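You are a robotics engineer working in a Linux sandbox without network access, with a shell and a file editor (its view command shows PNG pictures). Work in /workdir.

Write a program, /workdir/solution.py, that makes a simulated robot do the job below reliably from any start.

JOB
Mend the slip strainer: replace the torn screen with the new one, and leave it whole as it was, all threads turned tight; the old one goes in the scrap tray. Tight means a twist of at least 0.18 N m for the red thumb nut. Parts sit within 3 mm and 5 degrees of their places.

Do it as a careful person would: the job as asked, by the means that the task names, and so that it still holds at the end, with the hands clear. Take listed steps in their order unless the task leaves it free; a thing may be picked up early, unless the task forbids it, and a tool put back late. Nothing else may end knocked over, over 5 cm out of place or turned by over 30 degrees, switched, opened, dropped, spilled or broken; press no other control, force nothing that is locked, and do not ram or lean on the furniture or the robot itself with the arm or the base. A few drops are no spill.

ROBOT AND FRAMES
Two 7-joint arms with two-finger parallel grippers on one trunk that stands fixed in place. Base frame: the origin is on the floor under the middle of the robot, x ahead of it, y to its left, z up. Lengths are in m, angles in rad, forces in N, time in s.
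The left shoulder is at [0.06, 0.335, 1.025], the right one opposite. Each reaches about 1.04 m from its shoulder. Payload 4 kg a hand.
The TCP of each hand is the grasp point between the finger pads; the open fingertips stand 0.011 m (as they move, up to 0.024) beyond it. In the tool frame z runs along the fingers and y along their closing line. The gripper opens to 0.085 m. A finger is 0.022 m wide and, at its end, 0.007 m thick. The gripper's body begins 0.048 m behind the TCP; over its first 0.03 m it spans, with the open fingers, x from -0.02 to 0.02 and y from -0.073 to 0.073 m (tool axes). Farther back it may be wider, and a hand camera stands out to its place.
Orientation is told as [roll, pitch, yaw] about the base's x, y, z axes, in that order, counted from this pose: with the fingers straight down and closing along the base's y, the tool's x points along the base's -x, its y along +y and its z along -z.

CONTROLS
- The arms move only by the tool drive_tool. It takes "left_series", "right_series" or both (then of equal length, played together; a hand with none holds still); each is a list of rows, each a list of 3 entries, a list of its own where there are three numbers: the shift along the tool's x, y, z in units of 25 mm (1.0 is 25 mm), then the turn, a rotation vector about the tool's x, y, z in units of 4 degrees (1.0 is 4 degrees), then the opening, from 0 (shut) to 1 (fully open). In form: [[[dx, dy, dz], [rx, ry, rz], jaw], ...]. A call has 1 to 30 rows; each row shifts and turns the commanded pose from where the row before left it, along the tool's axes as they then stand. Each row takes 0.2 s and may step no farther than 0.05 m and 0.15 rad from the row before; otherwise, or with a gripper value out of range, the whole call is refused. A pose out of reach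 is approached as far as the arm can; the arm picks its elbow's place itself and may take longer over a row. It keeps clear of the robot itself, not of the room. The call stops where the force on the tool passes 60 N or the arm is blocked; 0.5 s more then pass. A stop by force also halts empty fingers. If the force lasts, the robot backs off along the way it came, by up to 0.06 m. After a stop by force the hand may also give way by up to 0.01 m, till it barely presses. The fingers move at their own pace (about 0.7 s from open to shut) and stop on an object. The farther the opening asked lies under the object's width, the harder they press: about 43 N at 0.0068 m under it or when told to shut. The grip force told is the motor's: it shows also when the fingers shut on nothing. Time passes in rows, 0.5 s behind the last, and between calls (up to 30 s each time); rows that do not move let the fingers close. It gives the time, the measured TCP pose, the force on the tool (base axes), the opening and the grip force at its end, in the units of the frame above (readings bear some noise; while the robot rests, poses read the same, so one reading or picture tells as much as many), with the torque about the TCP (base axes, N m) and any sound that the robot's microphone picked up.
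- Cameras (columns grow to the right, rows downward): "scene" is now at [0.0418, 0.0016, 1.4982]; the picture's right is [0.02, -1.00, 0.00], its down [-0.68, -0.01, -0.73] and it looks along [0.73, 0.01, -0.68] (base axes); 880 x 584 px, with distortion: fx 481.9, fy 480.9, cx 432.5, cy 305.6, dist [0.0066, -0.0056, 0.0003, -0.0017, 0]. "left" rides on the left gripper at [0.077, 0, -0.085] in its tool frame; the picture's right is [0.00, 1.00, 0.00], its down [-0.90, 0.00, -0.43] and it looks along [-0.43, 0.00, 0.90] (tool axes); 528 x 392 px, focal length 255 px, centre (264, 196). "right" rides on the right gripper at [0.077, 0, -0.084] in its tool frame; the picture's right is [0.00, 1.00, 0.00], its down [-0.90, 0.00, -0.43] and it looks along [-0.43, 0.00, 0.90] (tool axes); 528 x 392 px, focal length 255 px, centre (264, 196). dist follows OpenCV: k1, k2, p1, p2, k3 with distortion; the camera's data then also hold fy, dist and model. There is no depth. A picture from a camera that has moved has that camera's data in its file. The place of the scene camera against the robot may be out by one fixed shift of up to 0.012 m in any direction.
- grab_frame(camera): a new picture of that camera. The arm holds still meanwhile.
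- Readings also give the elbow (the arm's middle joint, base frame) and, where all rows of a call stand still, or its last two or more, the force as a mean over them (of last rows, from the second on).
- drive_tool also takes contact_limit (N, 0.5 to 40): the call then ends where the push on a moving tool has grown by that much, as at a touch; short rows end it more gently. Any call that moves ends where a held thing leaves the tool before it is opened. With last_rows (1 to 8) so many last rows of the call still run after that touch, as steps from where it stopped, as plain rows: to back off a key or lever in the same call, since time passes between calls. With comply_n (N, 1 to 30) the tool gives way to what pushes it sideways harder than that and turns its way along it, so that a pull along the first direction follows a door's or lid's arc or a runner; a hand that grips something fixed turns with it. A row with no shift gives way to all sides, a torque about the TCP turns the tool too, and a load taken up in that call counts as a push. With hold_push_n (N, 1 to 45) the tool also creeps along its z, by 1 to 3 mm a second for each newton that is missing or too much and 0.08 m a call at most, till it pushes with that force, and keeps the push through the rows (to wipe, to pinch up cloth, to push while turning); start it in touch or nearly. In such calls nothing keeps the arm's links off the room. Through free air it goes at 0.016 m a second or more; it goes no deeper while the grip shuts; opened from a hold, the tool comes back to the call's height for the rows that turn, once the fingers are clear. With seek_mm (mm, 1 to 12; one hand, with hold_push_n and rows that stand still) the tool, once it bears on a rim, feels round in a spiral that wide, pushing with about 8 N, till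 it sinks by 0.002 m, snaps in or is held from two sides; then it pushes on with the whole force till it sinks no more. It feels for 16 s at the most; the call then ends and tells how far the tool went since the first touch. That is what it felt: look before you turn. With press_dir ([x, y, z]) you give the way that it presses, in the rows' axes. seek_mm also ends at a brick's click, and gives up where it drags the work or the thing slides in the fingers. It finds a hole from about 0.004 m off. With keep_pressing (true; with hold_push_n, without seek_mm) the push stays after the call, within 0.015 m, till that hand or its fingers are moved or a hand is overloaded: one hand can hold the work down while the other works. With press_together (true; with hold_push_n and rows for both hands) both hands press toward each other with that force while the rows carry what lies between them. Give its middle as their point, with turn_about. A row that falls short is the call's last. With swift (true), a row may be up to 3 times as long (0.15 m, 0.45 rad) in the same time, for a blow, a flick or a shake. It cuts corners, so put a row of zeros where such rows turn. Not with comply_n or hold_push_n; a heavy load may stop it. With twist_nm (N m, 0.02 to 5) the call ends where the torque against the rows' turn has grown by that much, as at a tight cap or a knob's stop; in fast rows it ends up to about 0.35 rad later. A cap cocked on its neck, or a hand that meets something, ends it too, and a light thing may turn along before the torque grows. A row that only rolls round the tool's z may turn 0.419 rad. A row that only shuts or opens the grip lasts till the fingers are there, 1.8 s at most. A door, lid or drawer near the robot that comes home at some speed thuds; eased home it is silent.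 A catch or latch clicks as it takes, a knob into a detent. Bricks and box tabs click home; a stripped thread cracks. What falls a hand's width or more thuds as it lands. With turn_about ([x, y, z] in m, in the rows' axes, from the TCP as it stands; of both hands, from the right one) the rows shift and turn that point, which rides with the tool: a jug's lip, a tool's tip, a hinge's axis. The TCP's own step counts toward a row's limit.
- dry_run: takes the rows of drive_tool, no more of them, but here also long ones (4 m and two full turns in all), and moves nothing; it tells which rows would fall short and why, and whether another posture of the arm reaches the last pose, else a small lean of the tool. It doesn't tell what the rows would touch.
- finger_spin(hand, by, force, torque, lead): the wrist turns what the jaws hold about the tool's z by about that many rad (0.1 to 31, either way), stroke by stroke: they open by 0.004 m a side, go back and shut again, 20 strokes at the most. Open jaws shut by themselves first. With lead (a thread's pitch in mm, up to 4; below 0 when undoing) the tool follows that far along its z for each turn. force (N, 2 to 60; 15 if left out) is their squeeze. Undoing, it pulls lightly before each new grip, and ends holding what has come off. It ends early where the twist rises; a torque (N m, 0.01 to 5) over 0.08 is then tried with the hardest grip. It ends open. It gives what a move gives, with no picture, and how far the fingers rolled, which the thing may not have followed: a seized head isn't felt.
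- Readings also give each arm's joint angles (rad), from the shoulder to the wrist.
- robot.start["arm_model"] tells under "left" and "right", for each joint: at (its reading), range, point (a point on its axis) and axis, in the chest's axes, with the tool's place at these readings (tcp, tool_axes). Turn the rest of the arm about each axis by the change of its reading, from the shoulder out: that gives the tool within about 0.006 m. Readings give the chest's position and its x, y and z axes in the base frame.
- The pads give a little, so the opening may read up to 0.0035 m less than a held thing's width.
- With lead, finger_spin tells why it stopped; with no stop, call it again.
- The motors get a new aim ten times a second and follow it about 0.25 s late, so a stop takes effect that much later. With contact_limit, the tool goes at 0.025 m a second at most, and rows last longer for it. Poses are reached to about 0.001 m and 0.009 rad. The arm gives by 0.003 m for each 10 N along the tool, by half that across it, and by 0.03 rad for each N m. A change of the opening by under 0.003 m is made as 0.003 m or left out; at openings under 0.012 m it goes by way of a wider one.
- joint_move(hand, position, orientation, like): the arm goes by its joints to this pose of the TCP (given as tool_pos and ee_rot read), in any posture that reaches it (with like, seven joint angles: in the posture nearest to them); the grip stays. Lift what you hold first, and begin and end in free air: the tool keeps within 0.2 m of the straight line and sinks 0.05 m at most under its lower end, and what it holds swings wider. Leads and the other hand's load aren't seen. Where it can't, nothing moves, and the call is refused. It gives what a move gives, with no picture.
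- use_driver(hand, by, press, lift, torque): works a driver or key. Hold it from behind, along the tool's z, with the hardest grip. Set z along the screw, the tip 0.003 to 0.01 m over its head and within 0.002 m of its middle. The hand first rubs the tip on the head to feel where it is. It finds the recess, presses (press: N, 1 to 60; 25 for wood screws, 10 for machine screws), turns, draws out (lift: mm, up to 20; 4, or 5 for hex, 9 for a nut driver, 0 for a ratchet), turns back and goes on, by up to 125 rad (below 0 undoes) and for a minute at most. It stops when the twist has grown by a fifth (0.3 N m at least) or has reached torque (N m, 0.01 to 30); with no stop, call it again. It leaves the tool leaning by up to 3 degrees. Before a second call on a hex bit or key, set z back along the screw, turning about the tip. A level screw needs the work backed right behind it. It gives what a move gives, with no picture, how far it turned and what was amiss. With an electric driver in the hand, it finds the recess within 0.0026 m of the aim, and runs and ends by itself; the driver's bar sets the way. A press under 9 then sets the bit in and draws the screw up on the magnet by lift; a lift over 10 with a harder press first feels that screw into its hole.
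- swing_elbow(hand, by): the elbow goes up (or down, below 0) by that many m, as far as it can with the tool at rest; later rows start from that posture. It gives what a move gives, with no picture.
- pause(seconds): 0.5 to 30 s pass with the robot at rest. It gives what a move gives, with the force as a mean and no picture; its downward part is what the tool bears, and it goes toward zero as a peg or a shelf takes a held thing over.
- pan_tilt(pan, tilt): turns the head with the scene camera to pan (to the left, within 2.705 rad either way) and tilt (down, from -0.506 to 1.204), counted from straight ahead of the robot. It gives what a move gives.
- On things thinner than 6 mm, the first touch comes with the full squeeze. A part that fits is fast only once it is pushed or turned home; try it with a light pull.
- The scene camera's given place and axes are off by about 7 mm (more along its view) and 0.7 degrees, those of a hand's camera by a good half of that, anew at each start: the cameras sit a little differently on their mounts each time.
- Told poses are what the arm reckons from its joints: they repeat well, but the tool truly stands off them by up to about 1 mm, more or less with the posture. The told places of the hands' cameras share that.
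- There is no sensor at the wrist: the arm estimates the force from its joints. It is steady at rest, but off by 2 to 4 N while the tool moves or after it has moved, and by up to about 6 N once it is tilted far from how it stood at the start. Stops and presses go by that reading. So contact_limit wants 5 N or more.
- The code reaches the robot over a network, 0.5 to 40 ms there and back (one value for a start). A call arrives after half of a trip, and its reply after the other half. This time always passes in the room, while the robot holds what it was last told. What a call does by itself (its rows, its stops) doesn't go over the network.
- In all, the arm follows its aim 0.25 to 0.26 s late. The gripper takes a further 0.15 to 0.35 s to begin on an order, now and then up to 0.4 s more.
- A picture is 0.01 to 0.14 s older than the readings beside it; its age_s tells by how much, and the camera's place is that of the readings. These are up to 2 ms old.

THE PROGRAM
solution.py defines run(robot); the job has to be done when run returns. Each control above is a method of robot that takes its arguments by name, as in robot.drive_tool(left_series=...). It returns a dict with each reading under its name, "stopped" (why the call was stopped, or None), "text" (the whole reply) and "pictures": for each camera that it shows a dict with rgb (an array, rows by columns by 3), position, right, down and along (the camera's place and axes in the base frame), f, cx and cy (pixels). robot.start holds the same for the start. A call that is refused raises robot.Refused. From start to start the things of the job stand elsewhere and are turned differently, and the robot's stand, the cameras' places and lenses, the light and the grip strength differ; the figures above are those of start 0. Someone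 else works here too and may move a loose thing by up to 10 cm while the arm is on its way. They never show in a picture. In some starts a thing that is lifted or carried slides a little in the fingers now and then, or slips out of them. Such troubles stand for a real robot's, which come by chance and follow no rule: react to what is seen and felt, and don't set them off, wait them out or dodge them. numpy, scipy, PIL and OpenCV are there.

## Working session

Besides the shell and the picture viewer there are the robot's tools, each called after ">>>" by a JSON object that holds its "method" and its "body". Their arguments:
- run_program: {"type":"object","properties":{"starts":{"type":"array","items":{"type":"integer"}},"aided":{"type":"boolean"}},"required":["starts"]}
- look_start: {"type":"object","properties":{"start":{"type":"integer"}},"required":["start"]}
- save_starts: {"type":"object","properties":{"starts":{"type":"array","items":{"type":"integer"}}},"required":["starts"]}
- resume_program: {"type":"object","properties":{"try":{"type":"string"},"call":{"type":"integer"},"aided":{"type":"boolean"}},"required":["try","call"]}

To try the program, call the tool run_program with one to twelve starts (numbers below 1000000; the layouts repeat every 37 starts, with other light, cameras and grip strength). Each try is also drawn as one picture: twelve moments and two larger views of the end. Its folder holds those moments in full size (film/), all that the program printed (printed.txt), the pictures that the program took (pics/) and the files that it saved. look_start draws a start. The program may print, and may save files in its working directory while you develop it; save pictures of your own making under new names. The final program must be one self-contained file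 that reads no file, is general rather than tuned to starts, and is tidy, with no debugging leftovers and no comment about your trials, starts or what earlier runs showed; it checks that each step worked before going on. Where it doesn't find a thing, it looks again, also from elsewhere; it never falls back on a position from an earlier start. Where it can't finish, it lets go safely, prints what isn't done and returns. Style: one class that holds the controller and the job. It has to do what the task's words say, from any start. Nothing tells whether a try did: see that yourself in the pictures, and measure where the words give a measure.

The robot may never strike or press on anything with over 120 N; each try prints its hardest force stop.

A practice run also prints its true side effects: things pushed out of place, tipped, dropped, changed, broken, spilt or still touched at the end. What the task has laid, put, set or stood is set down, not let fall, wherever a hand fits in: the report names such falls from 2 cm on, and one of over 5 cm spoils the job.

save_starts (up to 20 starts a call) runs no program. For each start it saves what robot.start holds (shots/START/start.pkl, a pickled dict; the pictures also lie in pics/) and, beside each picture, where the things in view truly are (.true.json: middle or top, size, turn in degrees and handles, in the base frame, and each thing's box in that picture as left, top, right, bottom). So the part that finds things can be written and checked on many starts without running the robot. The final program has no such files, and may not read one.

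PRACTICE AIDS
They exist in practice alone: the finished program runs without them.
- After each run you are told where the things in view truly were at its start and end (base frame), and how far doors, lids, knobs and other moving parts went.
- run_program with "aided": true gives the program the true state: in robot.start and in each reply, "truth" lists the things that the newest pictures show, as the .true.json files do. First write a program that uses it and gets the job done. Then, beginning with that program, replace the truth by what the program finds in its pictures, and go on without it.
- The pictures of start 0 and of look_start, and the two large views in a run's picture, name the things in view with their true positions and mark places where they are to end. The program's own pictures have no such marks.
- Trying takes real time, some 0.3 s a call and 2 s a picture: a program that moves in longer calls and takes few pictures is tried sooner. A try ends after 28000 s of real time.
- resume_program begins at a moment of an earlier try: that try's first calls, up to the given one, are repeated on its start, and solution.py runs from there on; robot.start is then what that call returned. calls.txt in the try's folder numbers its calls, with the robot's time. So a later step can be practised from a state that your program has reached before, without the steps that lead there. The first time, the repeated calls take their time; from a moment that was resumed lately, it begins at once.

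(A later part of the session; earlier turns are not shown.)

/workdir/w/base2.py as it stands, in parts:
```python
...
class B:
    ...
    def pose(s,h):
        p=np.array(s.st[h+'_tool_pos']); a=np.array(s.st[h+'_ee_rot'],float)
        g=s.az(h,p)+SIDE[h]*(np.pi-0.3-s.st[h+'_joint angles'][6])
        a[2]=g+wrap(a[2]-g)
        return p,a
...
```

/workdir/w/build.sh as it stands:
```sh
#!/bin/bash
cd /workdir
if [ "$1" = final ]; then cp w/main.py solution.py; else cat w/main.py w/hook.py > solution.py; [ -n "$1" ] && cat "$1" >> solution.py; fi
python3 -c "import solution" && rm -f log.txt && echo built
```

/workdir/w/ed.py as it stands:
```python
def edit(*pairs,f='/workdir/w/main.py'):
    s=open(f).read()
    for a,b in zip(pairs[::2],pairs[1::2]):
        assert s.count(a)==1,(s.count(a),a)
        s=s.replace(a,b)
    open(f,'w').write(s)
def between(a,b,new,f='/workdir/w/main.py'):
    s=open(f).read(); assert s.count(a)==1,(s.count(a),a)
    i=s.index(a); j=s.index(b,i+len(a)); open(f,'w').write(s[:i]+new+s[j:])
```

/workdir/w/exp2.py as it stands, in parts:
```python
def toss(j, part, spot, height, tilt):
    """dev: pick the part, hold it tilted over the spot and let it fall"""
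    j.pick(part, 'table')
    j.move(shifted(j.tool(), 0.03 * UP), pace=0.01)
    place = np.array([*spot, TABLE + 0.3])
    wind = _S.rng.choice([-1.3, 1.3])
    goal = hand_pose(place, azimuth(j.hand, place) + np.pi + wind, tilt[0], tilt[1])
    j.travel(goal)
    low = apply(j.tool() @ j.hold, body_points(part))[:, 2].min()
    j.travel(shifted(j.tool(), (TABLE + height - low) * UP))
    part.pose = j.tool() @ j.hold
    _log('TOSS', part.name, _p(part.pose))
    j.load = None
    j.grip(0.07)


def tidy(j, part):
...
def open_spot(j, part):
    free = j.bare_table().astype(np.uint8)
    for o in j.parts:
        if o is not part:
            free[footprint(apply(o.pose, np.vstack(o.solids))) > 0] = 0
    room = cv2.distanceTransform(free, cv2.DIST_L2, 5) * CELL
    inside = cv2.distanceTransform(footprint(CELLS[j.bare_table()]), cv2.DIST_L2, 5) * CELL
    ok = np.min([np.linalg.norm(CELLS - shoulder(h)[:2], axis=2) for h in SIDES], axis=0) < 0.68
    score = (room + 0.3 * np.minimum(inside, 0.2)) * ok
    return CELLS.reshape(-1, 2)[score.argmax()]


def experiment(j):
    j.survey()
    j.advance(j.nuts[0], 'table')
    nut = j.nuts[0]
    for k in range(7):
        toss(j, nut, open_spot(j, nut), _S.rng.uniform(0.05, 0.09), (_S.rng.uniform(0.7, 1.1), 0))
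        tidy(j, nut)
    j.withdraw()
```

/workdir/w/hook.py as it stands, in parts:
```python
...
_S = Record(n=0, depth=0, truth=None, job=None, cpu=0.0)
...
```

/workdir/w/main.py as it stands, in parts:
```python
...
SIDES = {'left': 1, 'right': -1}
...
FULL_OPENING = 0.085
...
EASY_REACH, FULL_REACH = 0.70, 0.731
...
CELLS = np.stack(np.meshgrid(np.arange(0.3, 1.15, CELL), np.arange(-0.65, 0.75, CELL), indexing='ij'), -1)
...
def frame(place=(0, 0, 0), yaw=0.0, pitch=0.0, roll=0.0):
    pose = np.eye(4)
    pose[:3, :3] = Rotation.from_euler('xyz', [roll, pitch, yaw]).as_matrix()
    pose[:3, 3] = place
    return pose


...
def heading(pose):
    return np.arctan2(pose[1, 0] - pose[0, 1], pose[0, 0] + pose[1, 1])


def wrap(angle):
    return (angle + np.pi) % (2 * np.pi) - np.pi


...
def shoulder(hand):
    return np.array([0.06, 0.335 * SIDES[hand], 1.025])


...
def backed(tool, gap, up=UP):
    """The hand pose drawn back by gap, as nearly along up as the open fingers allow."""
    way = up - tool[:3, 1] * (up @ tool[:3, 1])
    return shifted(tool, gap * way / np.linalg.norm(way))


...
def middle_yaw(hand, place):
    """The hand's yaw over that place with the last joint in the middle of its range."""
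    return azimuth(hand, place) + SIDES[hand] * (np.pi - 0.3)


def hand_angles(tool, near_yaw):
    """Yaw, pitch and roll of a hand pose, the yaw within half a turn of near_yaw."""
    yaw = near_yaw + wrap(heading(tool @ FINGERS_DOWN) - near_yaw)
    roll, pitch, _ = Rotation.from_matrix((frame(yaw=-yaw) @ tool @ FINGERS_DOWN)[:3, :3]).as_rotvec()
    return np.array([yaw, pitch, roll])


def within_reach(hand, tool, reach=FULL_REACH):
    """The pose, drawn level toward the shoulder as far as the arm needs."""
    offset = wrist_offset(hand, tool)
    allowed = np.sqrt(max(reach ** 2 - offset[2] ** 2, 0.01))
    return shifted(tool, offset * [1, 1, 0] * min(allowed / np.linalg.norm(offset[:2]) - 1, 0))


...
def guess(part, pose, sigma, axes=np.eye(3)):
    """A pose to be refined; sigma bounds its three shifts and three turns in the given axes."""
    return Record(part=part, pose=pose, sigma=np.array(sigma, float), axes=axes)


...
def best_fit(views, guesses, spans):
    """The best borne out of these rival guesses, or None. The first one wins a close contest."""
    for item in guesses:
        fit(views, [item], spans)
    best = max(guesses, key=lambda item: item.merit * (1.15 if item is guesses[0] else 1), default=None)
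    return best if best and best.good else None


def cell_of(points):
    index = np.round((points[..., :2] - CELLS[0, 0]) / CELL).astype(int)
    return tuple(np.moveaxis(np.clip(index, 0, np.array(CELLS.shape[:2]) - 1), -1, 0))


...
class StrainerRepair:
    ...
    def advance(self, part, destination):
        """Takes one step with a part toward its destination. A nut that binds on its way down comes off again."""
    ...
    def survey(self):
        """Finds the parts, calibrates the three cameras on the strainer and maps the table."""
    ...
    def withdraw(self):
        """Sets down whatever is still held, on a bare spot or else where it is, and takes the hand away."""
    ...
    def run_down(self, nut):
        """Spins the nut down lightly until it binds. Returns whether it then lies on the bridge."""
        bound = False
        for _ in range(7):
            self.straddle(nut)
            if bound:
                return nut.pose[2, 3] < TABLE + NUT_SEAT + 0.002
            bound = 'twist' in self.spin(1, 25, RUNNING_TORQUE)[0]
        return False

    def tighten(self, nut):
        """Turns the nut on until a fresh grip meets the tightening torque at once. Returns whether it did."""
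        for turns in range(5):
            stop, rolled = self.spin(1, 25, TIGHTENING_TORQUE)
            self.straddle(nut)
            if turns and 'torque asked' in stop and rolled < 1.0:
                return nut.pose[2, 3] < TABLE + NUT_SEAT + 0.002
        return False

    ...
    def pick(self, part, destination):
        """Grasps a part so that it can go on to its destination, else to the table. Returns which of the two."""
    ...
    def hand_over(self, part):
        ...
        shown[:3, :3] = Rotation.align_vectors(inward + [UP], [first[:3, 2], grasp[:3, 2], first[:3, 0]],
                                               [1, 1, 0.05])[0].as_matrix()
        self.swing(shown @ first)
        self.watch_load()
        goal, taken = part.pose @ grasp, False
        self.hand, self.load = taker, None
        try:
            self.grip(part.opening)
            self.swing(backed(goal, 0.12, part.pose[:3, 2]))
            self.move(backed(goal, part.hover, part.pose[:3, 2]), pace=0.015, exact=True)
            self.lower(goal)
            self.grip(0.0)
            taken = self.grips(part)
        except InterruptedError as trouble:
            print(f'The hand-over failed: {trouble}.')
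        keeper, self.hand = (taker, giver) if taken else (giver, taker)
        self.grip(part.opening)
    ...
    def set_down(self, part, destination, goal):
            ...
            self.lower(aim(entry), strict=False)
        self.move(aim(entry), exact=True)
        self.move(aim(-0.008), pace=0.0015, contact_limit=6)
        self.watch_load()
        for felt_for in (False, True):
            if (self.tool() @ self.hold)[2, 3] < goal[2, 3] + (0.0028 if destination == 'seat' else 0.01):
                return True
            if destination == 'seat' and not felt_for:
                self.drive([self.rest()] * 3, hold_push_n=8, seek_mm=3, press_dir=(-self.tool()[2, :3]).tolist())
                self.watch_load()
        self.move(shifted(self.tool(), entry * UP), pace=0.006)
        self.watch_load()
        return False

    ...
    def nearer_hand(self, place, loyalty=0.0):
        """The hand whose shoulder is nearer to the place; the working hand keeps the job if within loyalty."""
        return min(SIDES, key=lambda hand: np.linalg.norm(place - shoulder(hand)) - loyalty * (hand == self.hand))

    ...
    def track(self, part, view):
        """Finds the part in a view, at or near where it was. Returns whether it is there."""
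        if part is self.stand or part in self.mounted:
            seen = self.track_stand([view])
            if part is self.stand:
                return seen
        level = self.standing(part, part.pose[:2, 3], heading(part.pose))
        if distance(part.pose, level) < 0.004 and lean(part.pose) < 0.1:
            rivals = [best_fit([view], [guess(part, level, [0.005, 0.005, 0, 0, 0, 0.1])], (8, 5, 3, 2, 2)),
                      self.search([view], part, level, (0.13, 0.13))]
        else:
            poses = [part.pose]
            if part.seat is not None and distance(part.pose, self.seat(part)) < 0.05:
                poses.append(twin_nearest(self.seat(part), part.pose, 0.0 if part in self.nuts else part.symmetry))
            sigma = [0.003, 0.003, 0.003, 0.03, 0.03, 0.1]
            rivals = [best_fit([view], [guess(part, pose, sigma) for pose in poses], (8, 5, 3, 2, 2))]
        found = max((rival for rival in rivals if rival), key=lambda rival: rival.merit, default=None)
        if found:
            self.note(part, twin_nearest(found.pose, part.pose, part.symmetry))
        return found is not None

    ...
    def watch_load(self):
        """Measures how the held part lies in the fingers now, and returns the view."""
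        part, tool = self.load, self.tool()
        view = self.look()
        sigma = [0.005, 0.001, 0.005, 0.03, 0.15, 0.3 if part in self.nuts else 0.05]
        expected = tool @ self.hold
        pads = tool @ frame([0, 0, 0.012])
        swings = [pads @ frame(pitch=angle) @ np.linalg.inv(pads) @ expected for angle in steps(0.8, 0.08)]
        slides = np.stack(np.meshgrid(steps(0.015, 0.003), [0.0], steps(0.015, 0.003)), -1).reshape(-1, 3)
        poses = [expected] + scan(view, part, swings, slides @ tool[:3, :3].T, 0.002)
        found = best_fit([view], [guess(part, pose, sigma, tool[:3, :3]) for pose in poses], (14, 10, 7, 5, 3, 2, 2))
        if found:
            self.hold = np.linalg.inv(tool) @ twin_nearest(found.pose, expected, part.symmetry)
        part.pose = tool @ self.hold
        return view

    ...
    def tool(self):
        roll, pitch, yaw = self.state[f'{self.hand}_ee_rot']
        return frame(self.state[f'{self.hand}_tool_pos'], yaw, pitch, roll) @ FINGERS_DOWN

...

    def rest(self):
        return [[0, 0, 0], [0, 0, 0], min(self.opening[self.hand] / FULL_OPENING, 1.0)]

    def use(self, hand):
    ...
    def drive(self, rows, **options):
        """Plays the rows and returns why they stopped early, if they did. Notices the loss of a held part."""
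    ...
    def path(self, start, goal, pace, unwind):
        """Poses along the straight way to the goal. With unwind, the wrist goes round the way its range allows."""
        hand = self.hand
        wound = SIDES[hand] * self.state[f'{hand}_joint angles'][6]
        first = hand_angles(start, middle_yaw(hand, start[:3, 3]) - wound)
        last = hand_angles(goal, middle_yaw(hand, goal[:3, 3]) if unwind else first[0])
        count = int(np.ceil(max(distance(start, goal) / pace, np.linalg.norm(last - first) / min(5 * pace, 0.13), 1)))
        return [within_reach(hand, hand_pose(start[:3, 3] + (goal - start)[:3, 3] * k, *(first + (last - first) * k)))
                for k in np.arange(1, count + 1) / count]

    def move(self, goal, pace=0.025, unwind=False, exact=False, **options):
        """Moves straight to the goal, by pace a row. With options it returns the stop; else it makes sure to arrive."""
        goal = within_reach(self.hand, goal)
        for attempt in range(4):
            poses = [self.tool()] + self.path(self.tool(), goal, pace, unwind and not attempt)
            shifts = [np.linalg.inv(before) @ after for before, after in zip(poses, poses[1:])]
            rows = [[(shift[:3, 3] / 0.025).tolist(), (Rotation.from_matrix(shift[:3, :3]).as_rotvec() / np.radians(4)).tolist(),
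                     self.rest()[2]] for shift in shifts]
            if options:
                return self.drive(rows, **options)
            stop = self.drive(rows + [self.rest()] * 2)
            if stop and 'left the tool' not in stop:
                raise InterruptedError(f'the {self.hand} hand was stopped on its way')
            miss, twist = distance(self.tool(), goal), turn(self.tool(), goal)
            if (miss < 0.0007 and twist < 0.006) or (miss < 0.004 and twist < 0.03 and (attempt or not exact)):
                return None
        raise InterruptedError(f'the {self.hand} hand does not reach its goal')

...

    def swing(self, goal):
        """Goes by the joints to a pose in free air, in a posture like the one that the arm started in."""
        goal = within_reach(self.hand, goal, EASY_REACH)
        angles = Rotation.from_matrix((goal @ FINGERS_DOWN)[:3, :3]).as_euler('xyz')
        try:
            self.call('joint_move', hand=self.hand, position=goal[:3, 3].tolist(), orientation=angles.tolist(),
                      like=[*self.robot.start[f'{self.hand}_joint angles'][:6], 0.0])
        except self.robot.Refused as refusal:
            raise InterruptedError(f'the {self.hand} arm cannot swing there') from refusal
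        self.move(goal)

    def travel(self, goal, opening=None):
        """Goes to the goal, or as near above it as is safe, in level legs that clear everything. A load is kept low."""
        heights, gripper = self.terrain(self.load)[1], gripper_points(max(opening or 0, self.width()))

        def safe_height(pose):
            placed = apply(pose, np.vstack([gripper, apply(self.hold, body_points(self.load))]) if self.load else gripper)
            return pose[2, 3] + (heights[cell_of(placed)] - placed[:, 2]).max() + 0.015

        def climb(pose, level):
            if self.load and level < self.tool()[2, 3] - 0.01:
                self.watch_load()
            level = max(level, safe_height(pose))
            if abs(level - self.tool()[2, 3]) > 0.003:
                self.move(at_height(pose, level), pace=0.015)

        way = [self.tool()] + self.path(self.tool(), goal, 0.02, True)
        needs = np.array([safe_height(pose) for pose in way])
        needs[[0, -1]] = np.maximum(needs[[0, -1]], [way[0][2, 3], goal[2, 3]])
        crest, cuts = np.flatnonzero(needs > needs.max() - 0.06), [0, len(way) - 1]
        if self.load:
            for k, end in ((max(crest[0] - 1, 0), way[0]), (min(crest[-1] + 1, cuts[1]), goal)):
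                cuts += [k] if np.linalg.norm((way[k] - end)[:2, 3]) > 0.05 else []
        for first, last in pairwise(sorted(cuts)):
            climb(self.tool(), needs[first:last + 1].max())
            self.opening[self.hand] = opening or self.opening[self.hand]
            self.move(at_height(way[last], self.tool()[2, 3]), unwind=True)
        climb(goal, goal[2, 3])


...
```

```bash
cd /workdir/w && cat > e.py <<'EOF'
from ed import *
between("    def swing(self, goal):","    def travel(self",'''    def wind_to(self, angle):
        """Rolls the hand about its own axis until the last joint stands at that angle."""
        roll = SIDES[self.hand] * (angle - self.winding())
        count = int(abs(roll) / 0.15) + 1
        self.drive([self.row(frame(yaw=roll / count))] * count + [self.row()] * 2)

    def swing(self, goal):
        """Goes to a pose in free air that is tilted very differently; the last joint is centred while the hand tilts."""
        self.wind_to(0.0)
        tilted = within_reach(self.hand, goal @ frame(yaw=heading(np.linalg.inv(goal) @ self.tool())), EASY_REACH)
        self.move(tilted)
        self.wind_to(wrap(self.winding() + SIDES[self.hand] * heading(np.linalg.inv(tilted) @ goal)))

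''')
edit('''    def rest(self):
        return [[0, 0, 0], [0, 0, 0], min(self.opening[self.hand] / FULL_OPENING, 1.0)]
''','''    def winding(self):
        return self.state[f'{self.hand}_joint angles'][6]

    def row(self, step=np.eye(4)):
        """A row for drive_tool that makes this step in the tool's frame, at the opening last asked for."""
        return [(step[:3, 3] / 0.025).tolist(), (Rotation.from_matrix(step[:3, :3]).as_rotvec(degrees=True) / 4).tolist(),
                min(self.opening[self.hand] / FULL_OPENING, 1.0)]
''',
'''            shifts = [np.linalg.inv(before) @ after for before, after in zip(poses, poses[1:])]
            rows = [[(shift[:3, 3] / 0.025).tolist(), (Rotation.from_matrix(shift[:3, :3]).as_rotvec() / np.radians(4)).tolist(),
                     self.rest()[2]] for shift in shifts]
''','''            rows = [self.row(np.linalg.inv(before) @ after) for before, after in pairwise(poses)]
''',
'''        wound = SIDES[hand] * self.state[f'{hand}_joint angles'][6]
        first = hand_angles(start, middle_yaw(hand, start[:3, 3]) - wound)
''','''        first = hand_angles(start, middle_yaw(hand, start[:3, 3]) - SIDES[hand] * self.winding())
''',
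'''        found = best_fit([view], [guess(part, pose, sigma, tool[:3, :3]) for pose in poses], (14, 10, 7, 5, 3, 2, 2))
        if found:
''','''        found = likeliest(best_fit([view], [guess(part, pose, sigma, tool[:3, :3]) for pose in rivals], spans)
                          for rivals, spans in (([expected], (3, 2, 2)), (poses, (14, 10, 7, 5, 3, 2, 2))))
        if found:
''',
"found = max((rival for rival in rivals if rival), key=lambda rival: rival.merit, default=None)","found = likeliest(rivals)",
'''def cell_of(points):''','''def likeliest(fits):
    return max(filter(None, fits), key=lambda item: item.merit, default=None)


def cell_of(points):''',
"self.swing(backed(goal, 0.12, part.pose[:3, 2]))","self.swing(backed(goal, 0.14, part.pose[:3, 2]))")
s=open('main.py').read().replace('self.rest()','self.row()'); open('main.py','w').write(s)
s=open('hook.py').read().replace('self.rest()','self.row()'); open('hook.py','w').write(s)
edit('''    ok = np.min([np.linalg.norm(CELLS - shoulder(h)[:2], axis=2) for h in SIDES], axis=0) < 0.68
''','''    ok = np.min([np.linalg.norm(CELLS - shoulder(h)[:2], axis=2) for h in [j.nearer_hand(part.pose[:3, 3])]], axis=0) < 0.62
''',
'''    j.pick(part, 'table')
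    j.move(''','''    j.pick(part, 'table')
    j.move(''',
'''    wind = _S.rng.choice([-1.3, 1.3])
''','''    wind = -SIDES[j.hand] * 1.3
''',
'''        toss(j, nut, open_spot(j, nut), _S.rng.uniform(0.05, 0.09), (_S.rng.uniform(0.7, 1.1), 0))
''','''        toss(j, nut, open_spot(j, nut), _S.rng.uniform(0.04, 0.06), (_S.rng.uniform(0.7, 1.0), 0))
''','range(7)','range(5)',f='exp2.py')
EOF
python3 e.py; cd ..; grep -n "heading(np.linalg.inv" w/main.py; cat > w/exp3.py <<'EOF'


def experiment(j):
    j.survey()
    for p in j.nuts + [j.bridge]:
        j.advance(p, 'table')
    for k in range(4):
        toss(j, j.bridge, open_spot(j, j.bridge), _S.rng.uniform(0.03, 0.08), (_S.rng.uniform(0.5, 1.0), _S.rng.uniform(-0.5, 0.5)))
        tidy(j, j.bridge)
    j.withdraw()
EOF
w/build.sh w/exp2.py
```

```text
94:    angle = heading(np.linalg.inv(pose) @ other)
1400:        tilted = within_reach(self.hand, goal @ frame(yaw=heading(np.linalg.inv(goal) @ self.tool())), EASY_REACH)
1402:        self.wind_to(wrap(self.winding() + SIDES[self.hand] * heading(np.linalg.inv(tilted) @ goal)))
built
```

>>> {"method": "run_program", "body": {"starts": [1007,1009,1004], "aided": true}}

```text
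start 1007: the program ran to its end; ended at 903 s after 332 calls; force stops 2, the hardest at 72 N; side effects: mend nut is still touched; picture: runs/014_start1007/film.png
truly, at the start (base frame, m): strainer stand middle [0.663, 0.028, 0.811], turned -106.0 degrees; new screen middle [0.795, 0.236, 0.76], turned -170.0 degrees; brush bridge middle [0.663, 0.028, 0.853], turned -106.0 degrees; red thumb nut middle [0.686, 0.109, 0.876], turned -106.0 degrees; red thumb nut middle [0.639, -0.054, 0.876], turned -106.0 degrees; torn screen middle [0.663, 0.028, 0.827], turned -106.0 degrees; mend scrap top [0.65, -0.228, 0.744], turned -90.0 degrees; square rod middle [0.605, 0.324, 0.781], turned -90.0 degrees; square rod middle [0.605, 0.36, 0.781], turned -90.0 degrees; square rod middle [0.605, 0.396, 0.781], turned -90.0 degrees; scrap tray middle [0.65, -0.228, 0.754], turned -90.0 degrees; rod block middle [0.605, 0.36, 0.752], turned -90.0 degrees; upturned bud vase middle [0.745, 0.36, 0.799], turned -90.0 degrees; bisque collar middle [0.745, 0.36, 0.755], turned -90.0 degrees
truly, at the end (base frame, m): strainer stand middle [0.663, 0.027, 0.811], turned -106.0 degrees; new screen middle [0.795, 0.236, 0.76], turned -170.0 degrees; brush bridge middle [0.662, 0.027, 0.853], turned -106.0 degrees; red thumb nut middle [0.686, 0.109, 0.876], turned -8.0 degrees; red thumb nut middle [0.593, 0.013, 1.128], turned 41.0 degrees; torn screen middle [0.663, 0.027, 0.827], turned -106.0 degrees; mend scrap top [0.65, -0.228, 0.744], turned -90.0 degrees
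again the left hand was stopped on its way
again the left hand was stopped on its way
The hand-over failed: the right hand met something on its way down.
The hand-over failed: the right hand met something on its way down.
again the right hand does not reach its goal
again the right hand does not reach its goal
again the right hand does not reach its goal
Traceback (most recent call last):
  File "solution.py", line 1594, in run
    (globals().get('experiment') or StrainerRepair.run)(job)
    ~~~~~~~~~~~~~~~~~~~~~~~~~~~~~~~~~~~~~~~~~~~~~~~~~~~^^^^^
  File "solution.py", line 1653, in experiment
    tidy(j, nut)
    ~~~~^^^^^^^^
  File "solution.py", line 1632, in tidy
    raise RuntimeError('not tidied')
RuntimeError: not tidied

calls 332 time 903 cpu 67

start 1009: the program ran to its end; ended at 349 s after 86 calls; force stops 0; side effects: none; picture: runs/014_start1009/film.png
truly, at the start (base frame, m): strainer stand middle [0.588, 0.079, 0.811], turned -77.0 degrees; new screen middle [0.756, 0.213, 0.76], turned 90.0 degrees; brush bridge middle [0.588, 0.079, 0.853], turned -77.0 degrees; red thumb nut middle [0.569, 0.162, 0.876], turned -77.0 degrees; red thumb nut middle [0.607, -0.003, 0.876], turned -77.0 degrees; torn screen middle [0.588, 0.079, 0.827], turned -77.0 degrees; mend scrap top [0.65, -0.228, 0.744], turned -90.0 degrees; square rod middle [0.605, 0.324, 0.781], turned -90.0 degrees; square rod middle [0.605, 0.36, 0.781], turned -90.0 degrees; square rod middle [0.605, 0.396, 0.781], turned -90.0 degrees; rod block middle [0.605, 0.36, 0.752], turned -90.0 degrees; upturned bud vase middle [0.745, 0.36, 0.799], turned -90.0 degrees; bisque collar middle [0.745, 0.36, 0.755], turned -90.0 degrees
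truly, at the end (base frame, m): strainer stand middle [0.588, 0.079, 0.811], turned -77.0 degrees; new screen middle [0.756, 0.213, 0.76], turned 90.0 degrees; brush bridge middle [0.588, 0.079, 0.853], turned -77.0 degrees; red thumb nut middle [0.621, 0.293, 0.754], turned 5.0 degrees; red thumb nut middle [0.607, -0.003, 0.876], turned -77.0 degrees; torn screen middle [0.588, 0.079, 0.827], turned -77.0 degrees; mend scrap top [0.65, -0.228, 0.744], turned -90.0 degrees; square rod middle [0.605, 0.324, 0.781], turned -90.0 degrees; square rod middle [0.605, 0.36, 0.781], turned -90.0 degrees; upturned bud vase middle [0.745, 0.36, 0.799], turned -90.0 degrees; square rod middle [0.605, 0.396, 0.781], turned -90.0 degrees; rod block middle [0.605, 0.36, 0.752], turned -90.0 degrees; bisque collar middle [0.745, 0.36, 0.755], turned -90.0 degrees; chuck plate middle [0.72, 0.555, 0.753], turned -90.0 degrees
^^^^^^^^^^^^^^^^^^^^^^^^^^^^^^^^^^^^^^^^^^^^^^^^^^^^^^^^^^^^^^^^^^^^^^^^
  File "solution.py", line 1611, in toss
    j.travel(goal)
    ~~~~~~~~^^^^^^
  File "solution.py", line 1429, in travel
    self.move(at_height(way[last], self.tool()[2, 3]), unwind=True)
    ~~~~~~~~~^^^^^^^^^^^^^^^^^^^^^^^^^^^^^^^^^^^^^^^^^^^^^^^^^^^^^^
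  File "solution.py", line 1372, in move
    stop = self.drive(rows + [self.row()] * 2)
  File "solution.py", line 1346, in drive
    raise InterruptedError(f'the {part.name} slipped out of the fingers')
InterruptedError: the first thumb nut slipped out of the fingers

calls 86 time 349 cpu 29

start 1004: the program ran to its end; ended at 1197 s after 517 calls; force stops 0; side effects: none; picture: runs/014_start1004/film.png
truly, at the start (base frame, m): strainer stand middle [0.633, 0.022, 0.811], turned -90.0 degrees; new screen middle [0.824, 0.179, 0.76], turned 33.0 degrees; brush bridge middle [0.633, 0.022, 0.853], turned -90.0 degrees; red thumb nut middle [0.634, 0.107, 0.876], turned -90.0 degrees; red thumb nut middle [0.633, -0.063, 0.876], turned -90.0 degrees; torn screen middle [0.633, 0.022, 0.827], turned -90.0 degrees; mend scrap top [0.724, -0.221, 0.744], turned 134.0 degrees; square rod middle [0.655, 0.274, 0.781], turned -90.0 degrees; square rod middle [0.655, 0.31, 0.781], turned -90.0 degrees; square rod middle [0.655, 0.346, 0.781], turned -90.0 degrees; rod block middle [0.655, 0.31, 0.752], turned -90.0 degrees; scrap tray middle [0.724, -0.221, 0.754], turned 134.0 degrees
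truly, at the end (base frame, m): strainer stand middle [0.633, 0.022, 0.811], turned -90.0 degrees; new screen middle [0.824, 0.179, 0.76], turned 33.0 degrees; brush bridge middle [0.633, 0.022, 0.853], turned -90.0 degrees; red thumb nut middle [0.71, 0.159, 0.748], turned 90.0 degrees; red thumb nut middle [0.633, -0.063, 0.876], turned -90.0 degrees; torn screen middle [0.633, 0.022, 0.827], turned -90.0 degrees; mend scrap top [0.724, -0.221, 0.744], turned 134.0 degrees
again the fingers missed the first thumb nut
calls 517 time 1197 cpu 95
```

```bash
cd /workdir && for s in 1007 1004; do echo == $s; grep -n "TOSS\|= examine\|REFUSED\|!! [a-z_]* \|plan_h\|plan first\|hand_over\|= close_in\|= set_down" runs/014_start$s/log.txt | grep -v "!! \(pick\|place\|advance\)" | cut -c1-200; done
```

```text
== 1007
130:    = set_down True (1.1s)
139:  = plan first thumb nut table right lean 0.00 [0.5300 0.0200 0.7480 y0 l0.0] (0.6s)
161:  = close_in True (1.5s)
175:TOSS first thumb nut [0.5600 0.1847 0.8151 y-63 l40.7]
193:  = examine first thumb nut True [0.5265 0.2954 0.7480 y-25 l0.0] ERR [-0.5, -0.6, 0.0] yaw -9.9 tilt 0 (2.4s)
208:  = examine first thumb nut True [0.5264 0.2961 0.7480 y-15 l0.0] ERR [-0.6, 0.1, 0.0] yaw -0.2 tilt 0 (2.4s)
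211:  = plan first thumb nut table left lean 0.00 [0.5400 0.0900 0.7480 y30 l0.0] (0.6s)
232:  = close_in True (1.4s)
245:TOSS first thumb nut [0.6545 0.2122 0.8093 y-85 l44.6]
260:  = examine first thumb nut True [0.6818 0.1414 0.7542 y154 l92.3] ERR [-1.2, 0.4, 0.2] yaw 19.4 tilt 90 (2.3s)
275:  = examine first thumb nut True [0.6831 0.1419 0.7586 y-174 l86.8] ERR [0.1, 0.9, 4.6] yaw 5.7 tilt 90 (2.4s)
279:    = plan first thumb nut table None (0.6s)
281:    = plan first thumb nut table None (0.6s)
282:    = plan_handover left lean 1.51 (1.0s)
290:      !! close_in InterruptedError the left hand was stopped on its way
307:  = examine first thumb nut True [0.6824 0.1415 0.7549 y-87 l86.3] ERR [-0.6, 0.5, 0.9] yaw 2.7 tilt 90 (2.1s)
323:  = examine first thumb nut True [0.6828 0.1417 0.7548 y-85 l89.1] ERR [-0.2, 0.7, 0.8] yaw 5.4 tilt 90 (2.5s)
327:    = plan first thumb nut table None (0.6s)
329:    = plan first thumb nut table None (0.6s)
330:    = plan_handover left lean 1.56 (1.2s)
338:      !! close_in InterruptedError the left hand was stopped on its way
355:  = examine first thumb nut True [0.6819 0.1412 0.7543 y-108 l91.1] ERR [-1.1, 0.2, 0.3] yaw -18.4 tilt 90 (2.3s)
369:  = examine first thumb nut True [0.6829 0.1420 0.7542 y-153 l88.2] ERR [-0.1, 1.0, 0.2] yaw -17.8 tilt 90 (2.4s)
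373:    = plan first thumb nut table None (0.6s)
375:    = plan first thumb nut table None (0.6s)
376:    = plan_handover left lean 0.99 (1.1s)
395:    = close_in True (0.3s)
407:    > hand_over first thumb nut
447:    > hand_over first thumb nut
485:    > hand_over first thumb nut
522:    > hand_over first thumb nut
559:    > hand_over first thumb nut
585:      !! hand_over InterruptedError the right hand does not reach its goal
594:    !! examine InterruptedError the right hand does not reach its goal
595:  !! find InterruptedError the right hand does not reach its goal
602:    !! examine InterruptedError the right hand does not reach its goal
603:  !! find InterruptedError the right hand does not reach its goal
== 1004
125:    = set_down True (0.9s)
134:  = plan first thumb nut table left lean 0.00 [0.5900 0.3000 0.7480 y180 l0.0] (0.6s)
154:  = close_in True (1.4s)
167:TOSS first thumb nut [0.6616 0.1778 0.8052 y92 l47.0]
182:  = examine first thumb nut True [0.6656 0.1318 0.7533 y81 l154.9] ERR [0.6, 0.8, -0.7] yaw -19.8 tilt 151 (2.5s)
196:  = examine first thumb nut True [0.6649 0.1316 0.7535 y73 l153.4] ERR [-0.1, 0.6, -0.5] yaw 16.7 tilt 151 (2.4s)
200:    = plan first thumb nut table None (0.6s)
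202:    = plan first thumb nut table None (0.6s)
203:    = plan_handover left lean 3.13 (0.6s)
220:    = close_in True (0.3s)
232:    > hand_over first thumb nut
303:    = set_down True (1.1s)
312:  = plan first thumb nut table right lean 0.30 [0.5900 -0.1400 0.7480 y-45 l0.0] (0.6s)
335:  = close_in True (1.5s)
348:TOSS first thumb nut [0.6091 -0.3145 0.8013 y29 l22.6]
363:  = examine first thumb nut True [0.5917 -0.2447 0.7502 y-149 l171.0] ERR [0.7, -0.7, 2.2] yaw -20.5 tilt 180 (2.2s)
377:  = examine first thumb nut True [0.5912 -0.2436 0.7483 y-21 l178.6] ERR [0.2, 0.4, 0.3] yaw 17.0 tilt 180 (2.4s)
381:    = plan first thumb nut table None (0.6s)
383:    = plan first thumb nut table None (0.6s)
384:    = plan_handover right lean 3.12 (0.6s)
404:    = close_in True (0.3s)
416:    > hand_over first thumb nut
485:    = set_down True (1.1s)
494:  = plan first thumb nut table left lean 0.00 [0.7100 0.1600 0.7480 y90 l0.0] (0.6s)
516:  = close_in True (1.5s)
529:TOSS first thumb nut [0.6607 0.1771 0.8001 y-43 l44.4]
544:  = examine first thumb nut True [0.6629 0.1337 0.7536 y-52 l154.4] ERR [0.9, -0.3, 0.6] yaw -8.4 tilt 155 (2.3s)
560:  = examine first thumb nut True [0.6624 0.1339 0.7535 y39 l155.0] ERR [0.4, -0.1, 0.5] yaw -7.1 tilt 155 (2.2s)
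564:    = plan first thumb nut table None (0.6s)
566:    = plan first thumb nut table None (0.6s)
567:    = plan_handover left lean 3.09 (0.6s)
587:    = close_in True (0.3s)
607:  = examine first thumb nut True [0.6638 0.1339 0.7544 y55 l146.2] ERR [-0.2, -1.1, 1.4] yaw 8.0 tilt 157 (2.3s)
623:  = examine first thumb nut True [0.6639 0.1347 0.7533 y66 l154.4] ERR [-0.1, -0.3, 0.3] yaw 18.7 tilt 157 (2.1s)
627:    = plan first thumb nut table None (0.6s)
629:    = plan first thumb nut table None (0.5s)
630:    = plan_handover left lean 2.99 (0.5s)
648:    = close_in True (0.3s)
660:    > hand_over first thumb nut
731:    = set_down True (1.1s)
740:  = plan first thumb nut table right lean 0.30 [0.5900 -0.1400 0.7480 y-45 l0.0] (0.6s)
760:  = close_in True (1.4s)
773:TOSS first thumb nut [0.6096 -0.3132 0.7924 y30 l31.8]
788:  = examine first thumb nut True [0.6100 -0.3041 0.7480 y-7 l0.0] ERR [1.0, -0.1, 0.0] yaw 8.9 tilt 0 (2.1s)
802:  = examine first thumb nut True [0.6096 -0.3040 0.7480 y-16 l0.0] ERR [0.6, -0.0, 0.0] yaw -0.4 tilt 0 (2.4s)
805:  = plan first thumb nut table right lean 0.30 [0.7700 0.0000 0.7480 y-45 l0.0] (0.7s)
827:  = close_in True (1.5s)
838:TOSS first thumb nut [0.6094 -0.3180 0.7901 y30 l22.6]
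853:  = examine first thumb nut True [0.6210 -0.2777 0.7503 y-172 l170.8] ERR [1.0, -0.7, 2.3] yaw 17.0 tilt 180 (2.2s)
867:  = examine first thumb nut True [0.6206 -0.2766 0.7481 y-101 l179.8] ERR [0.6, 0.4, 0.1] yaw -2.1 tilt 180 (2.4s)
871:    = plan first thumb nut table None (0.6s)
873:    = plan first thumb nut table None (0.6s)
874:    = plan_handover right lean 3.14 (0.7s)
892:    = close_in True (0.3s)
904:    > hand_over first thumb nut
975:    = set_down True (1.1s)
```

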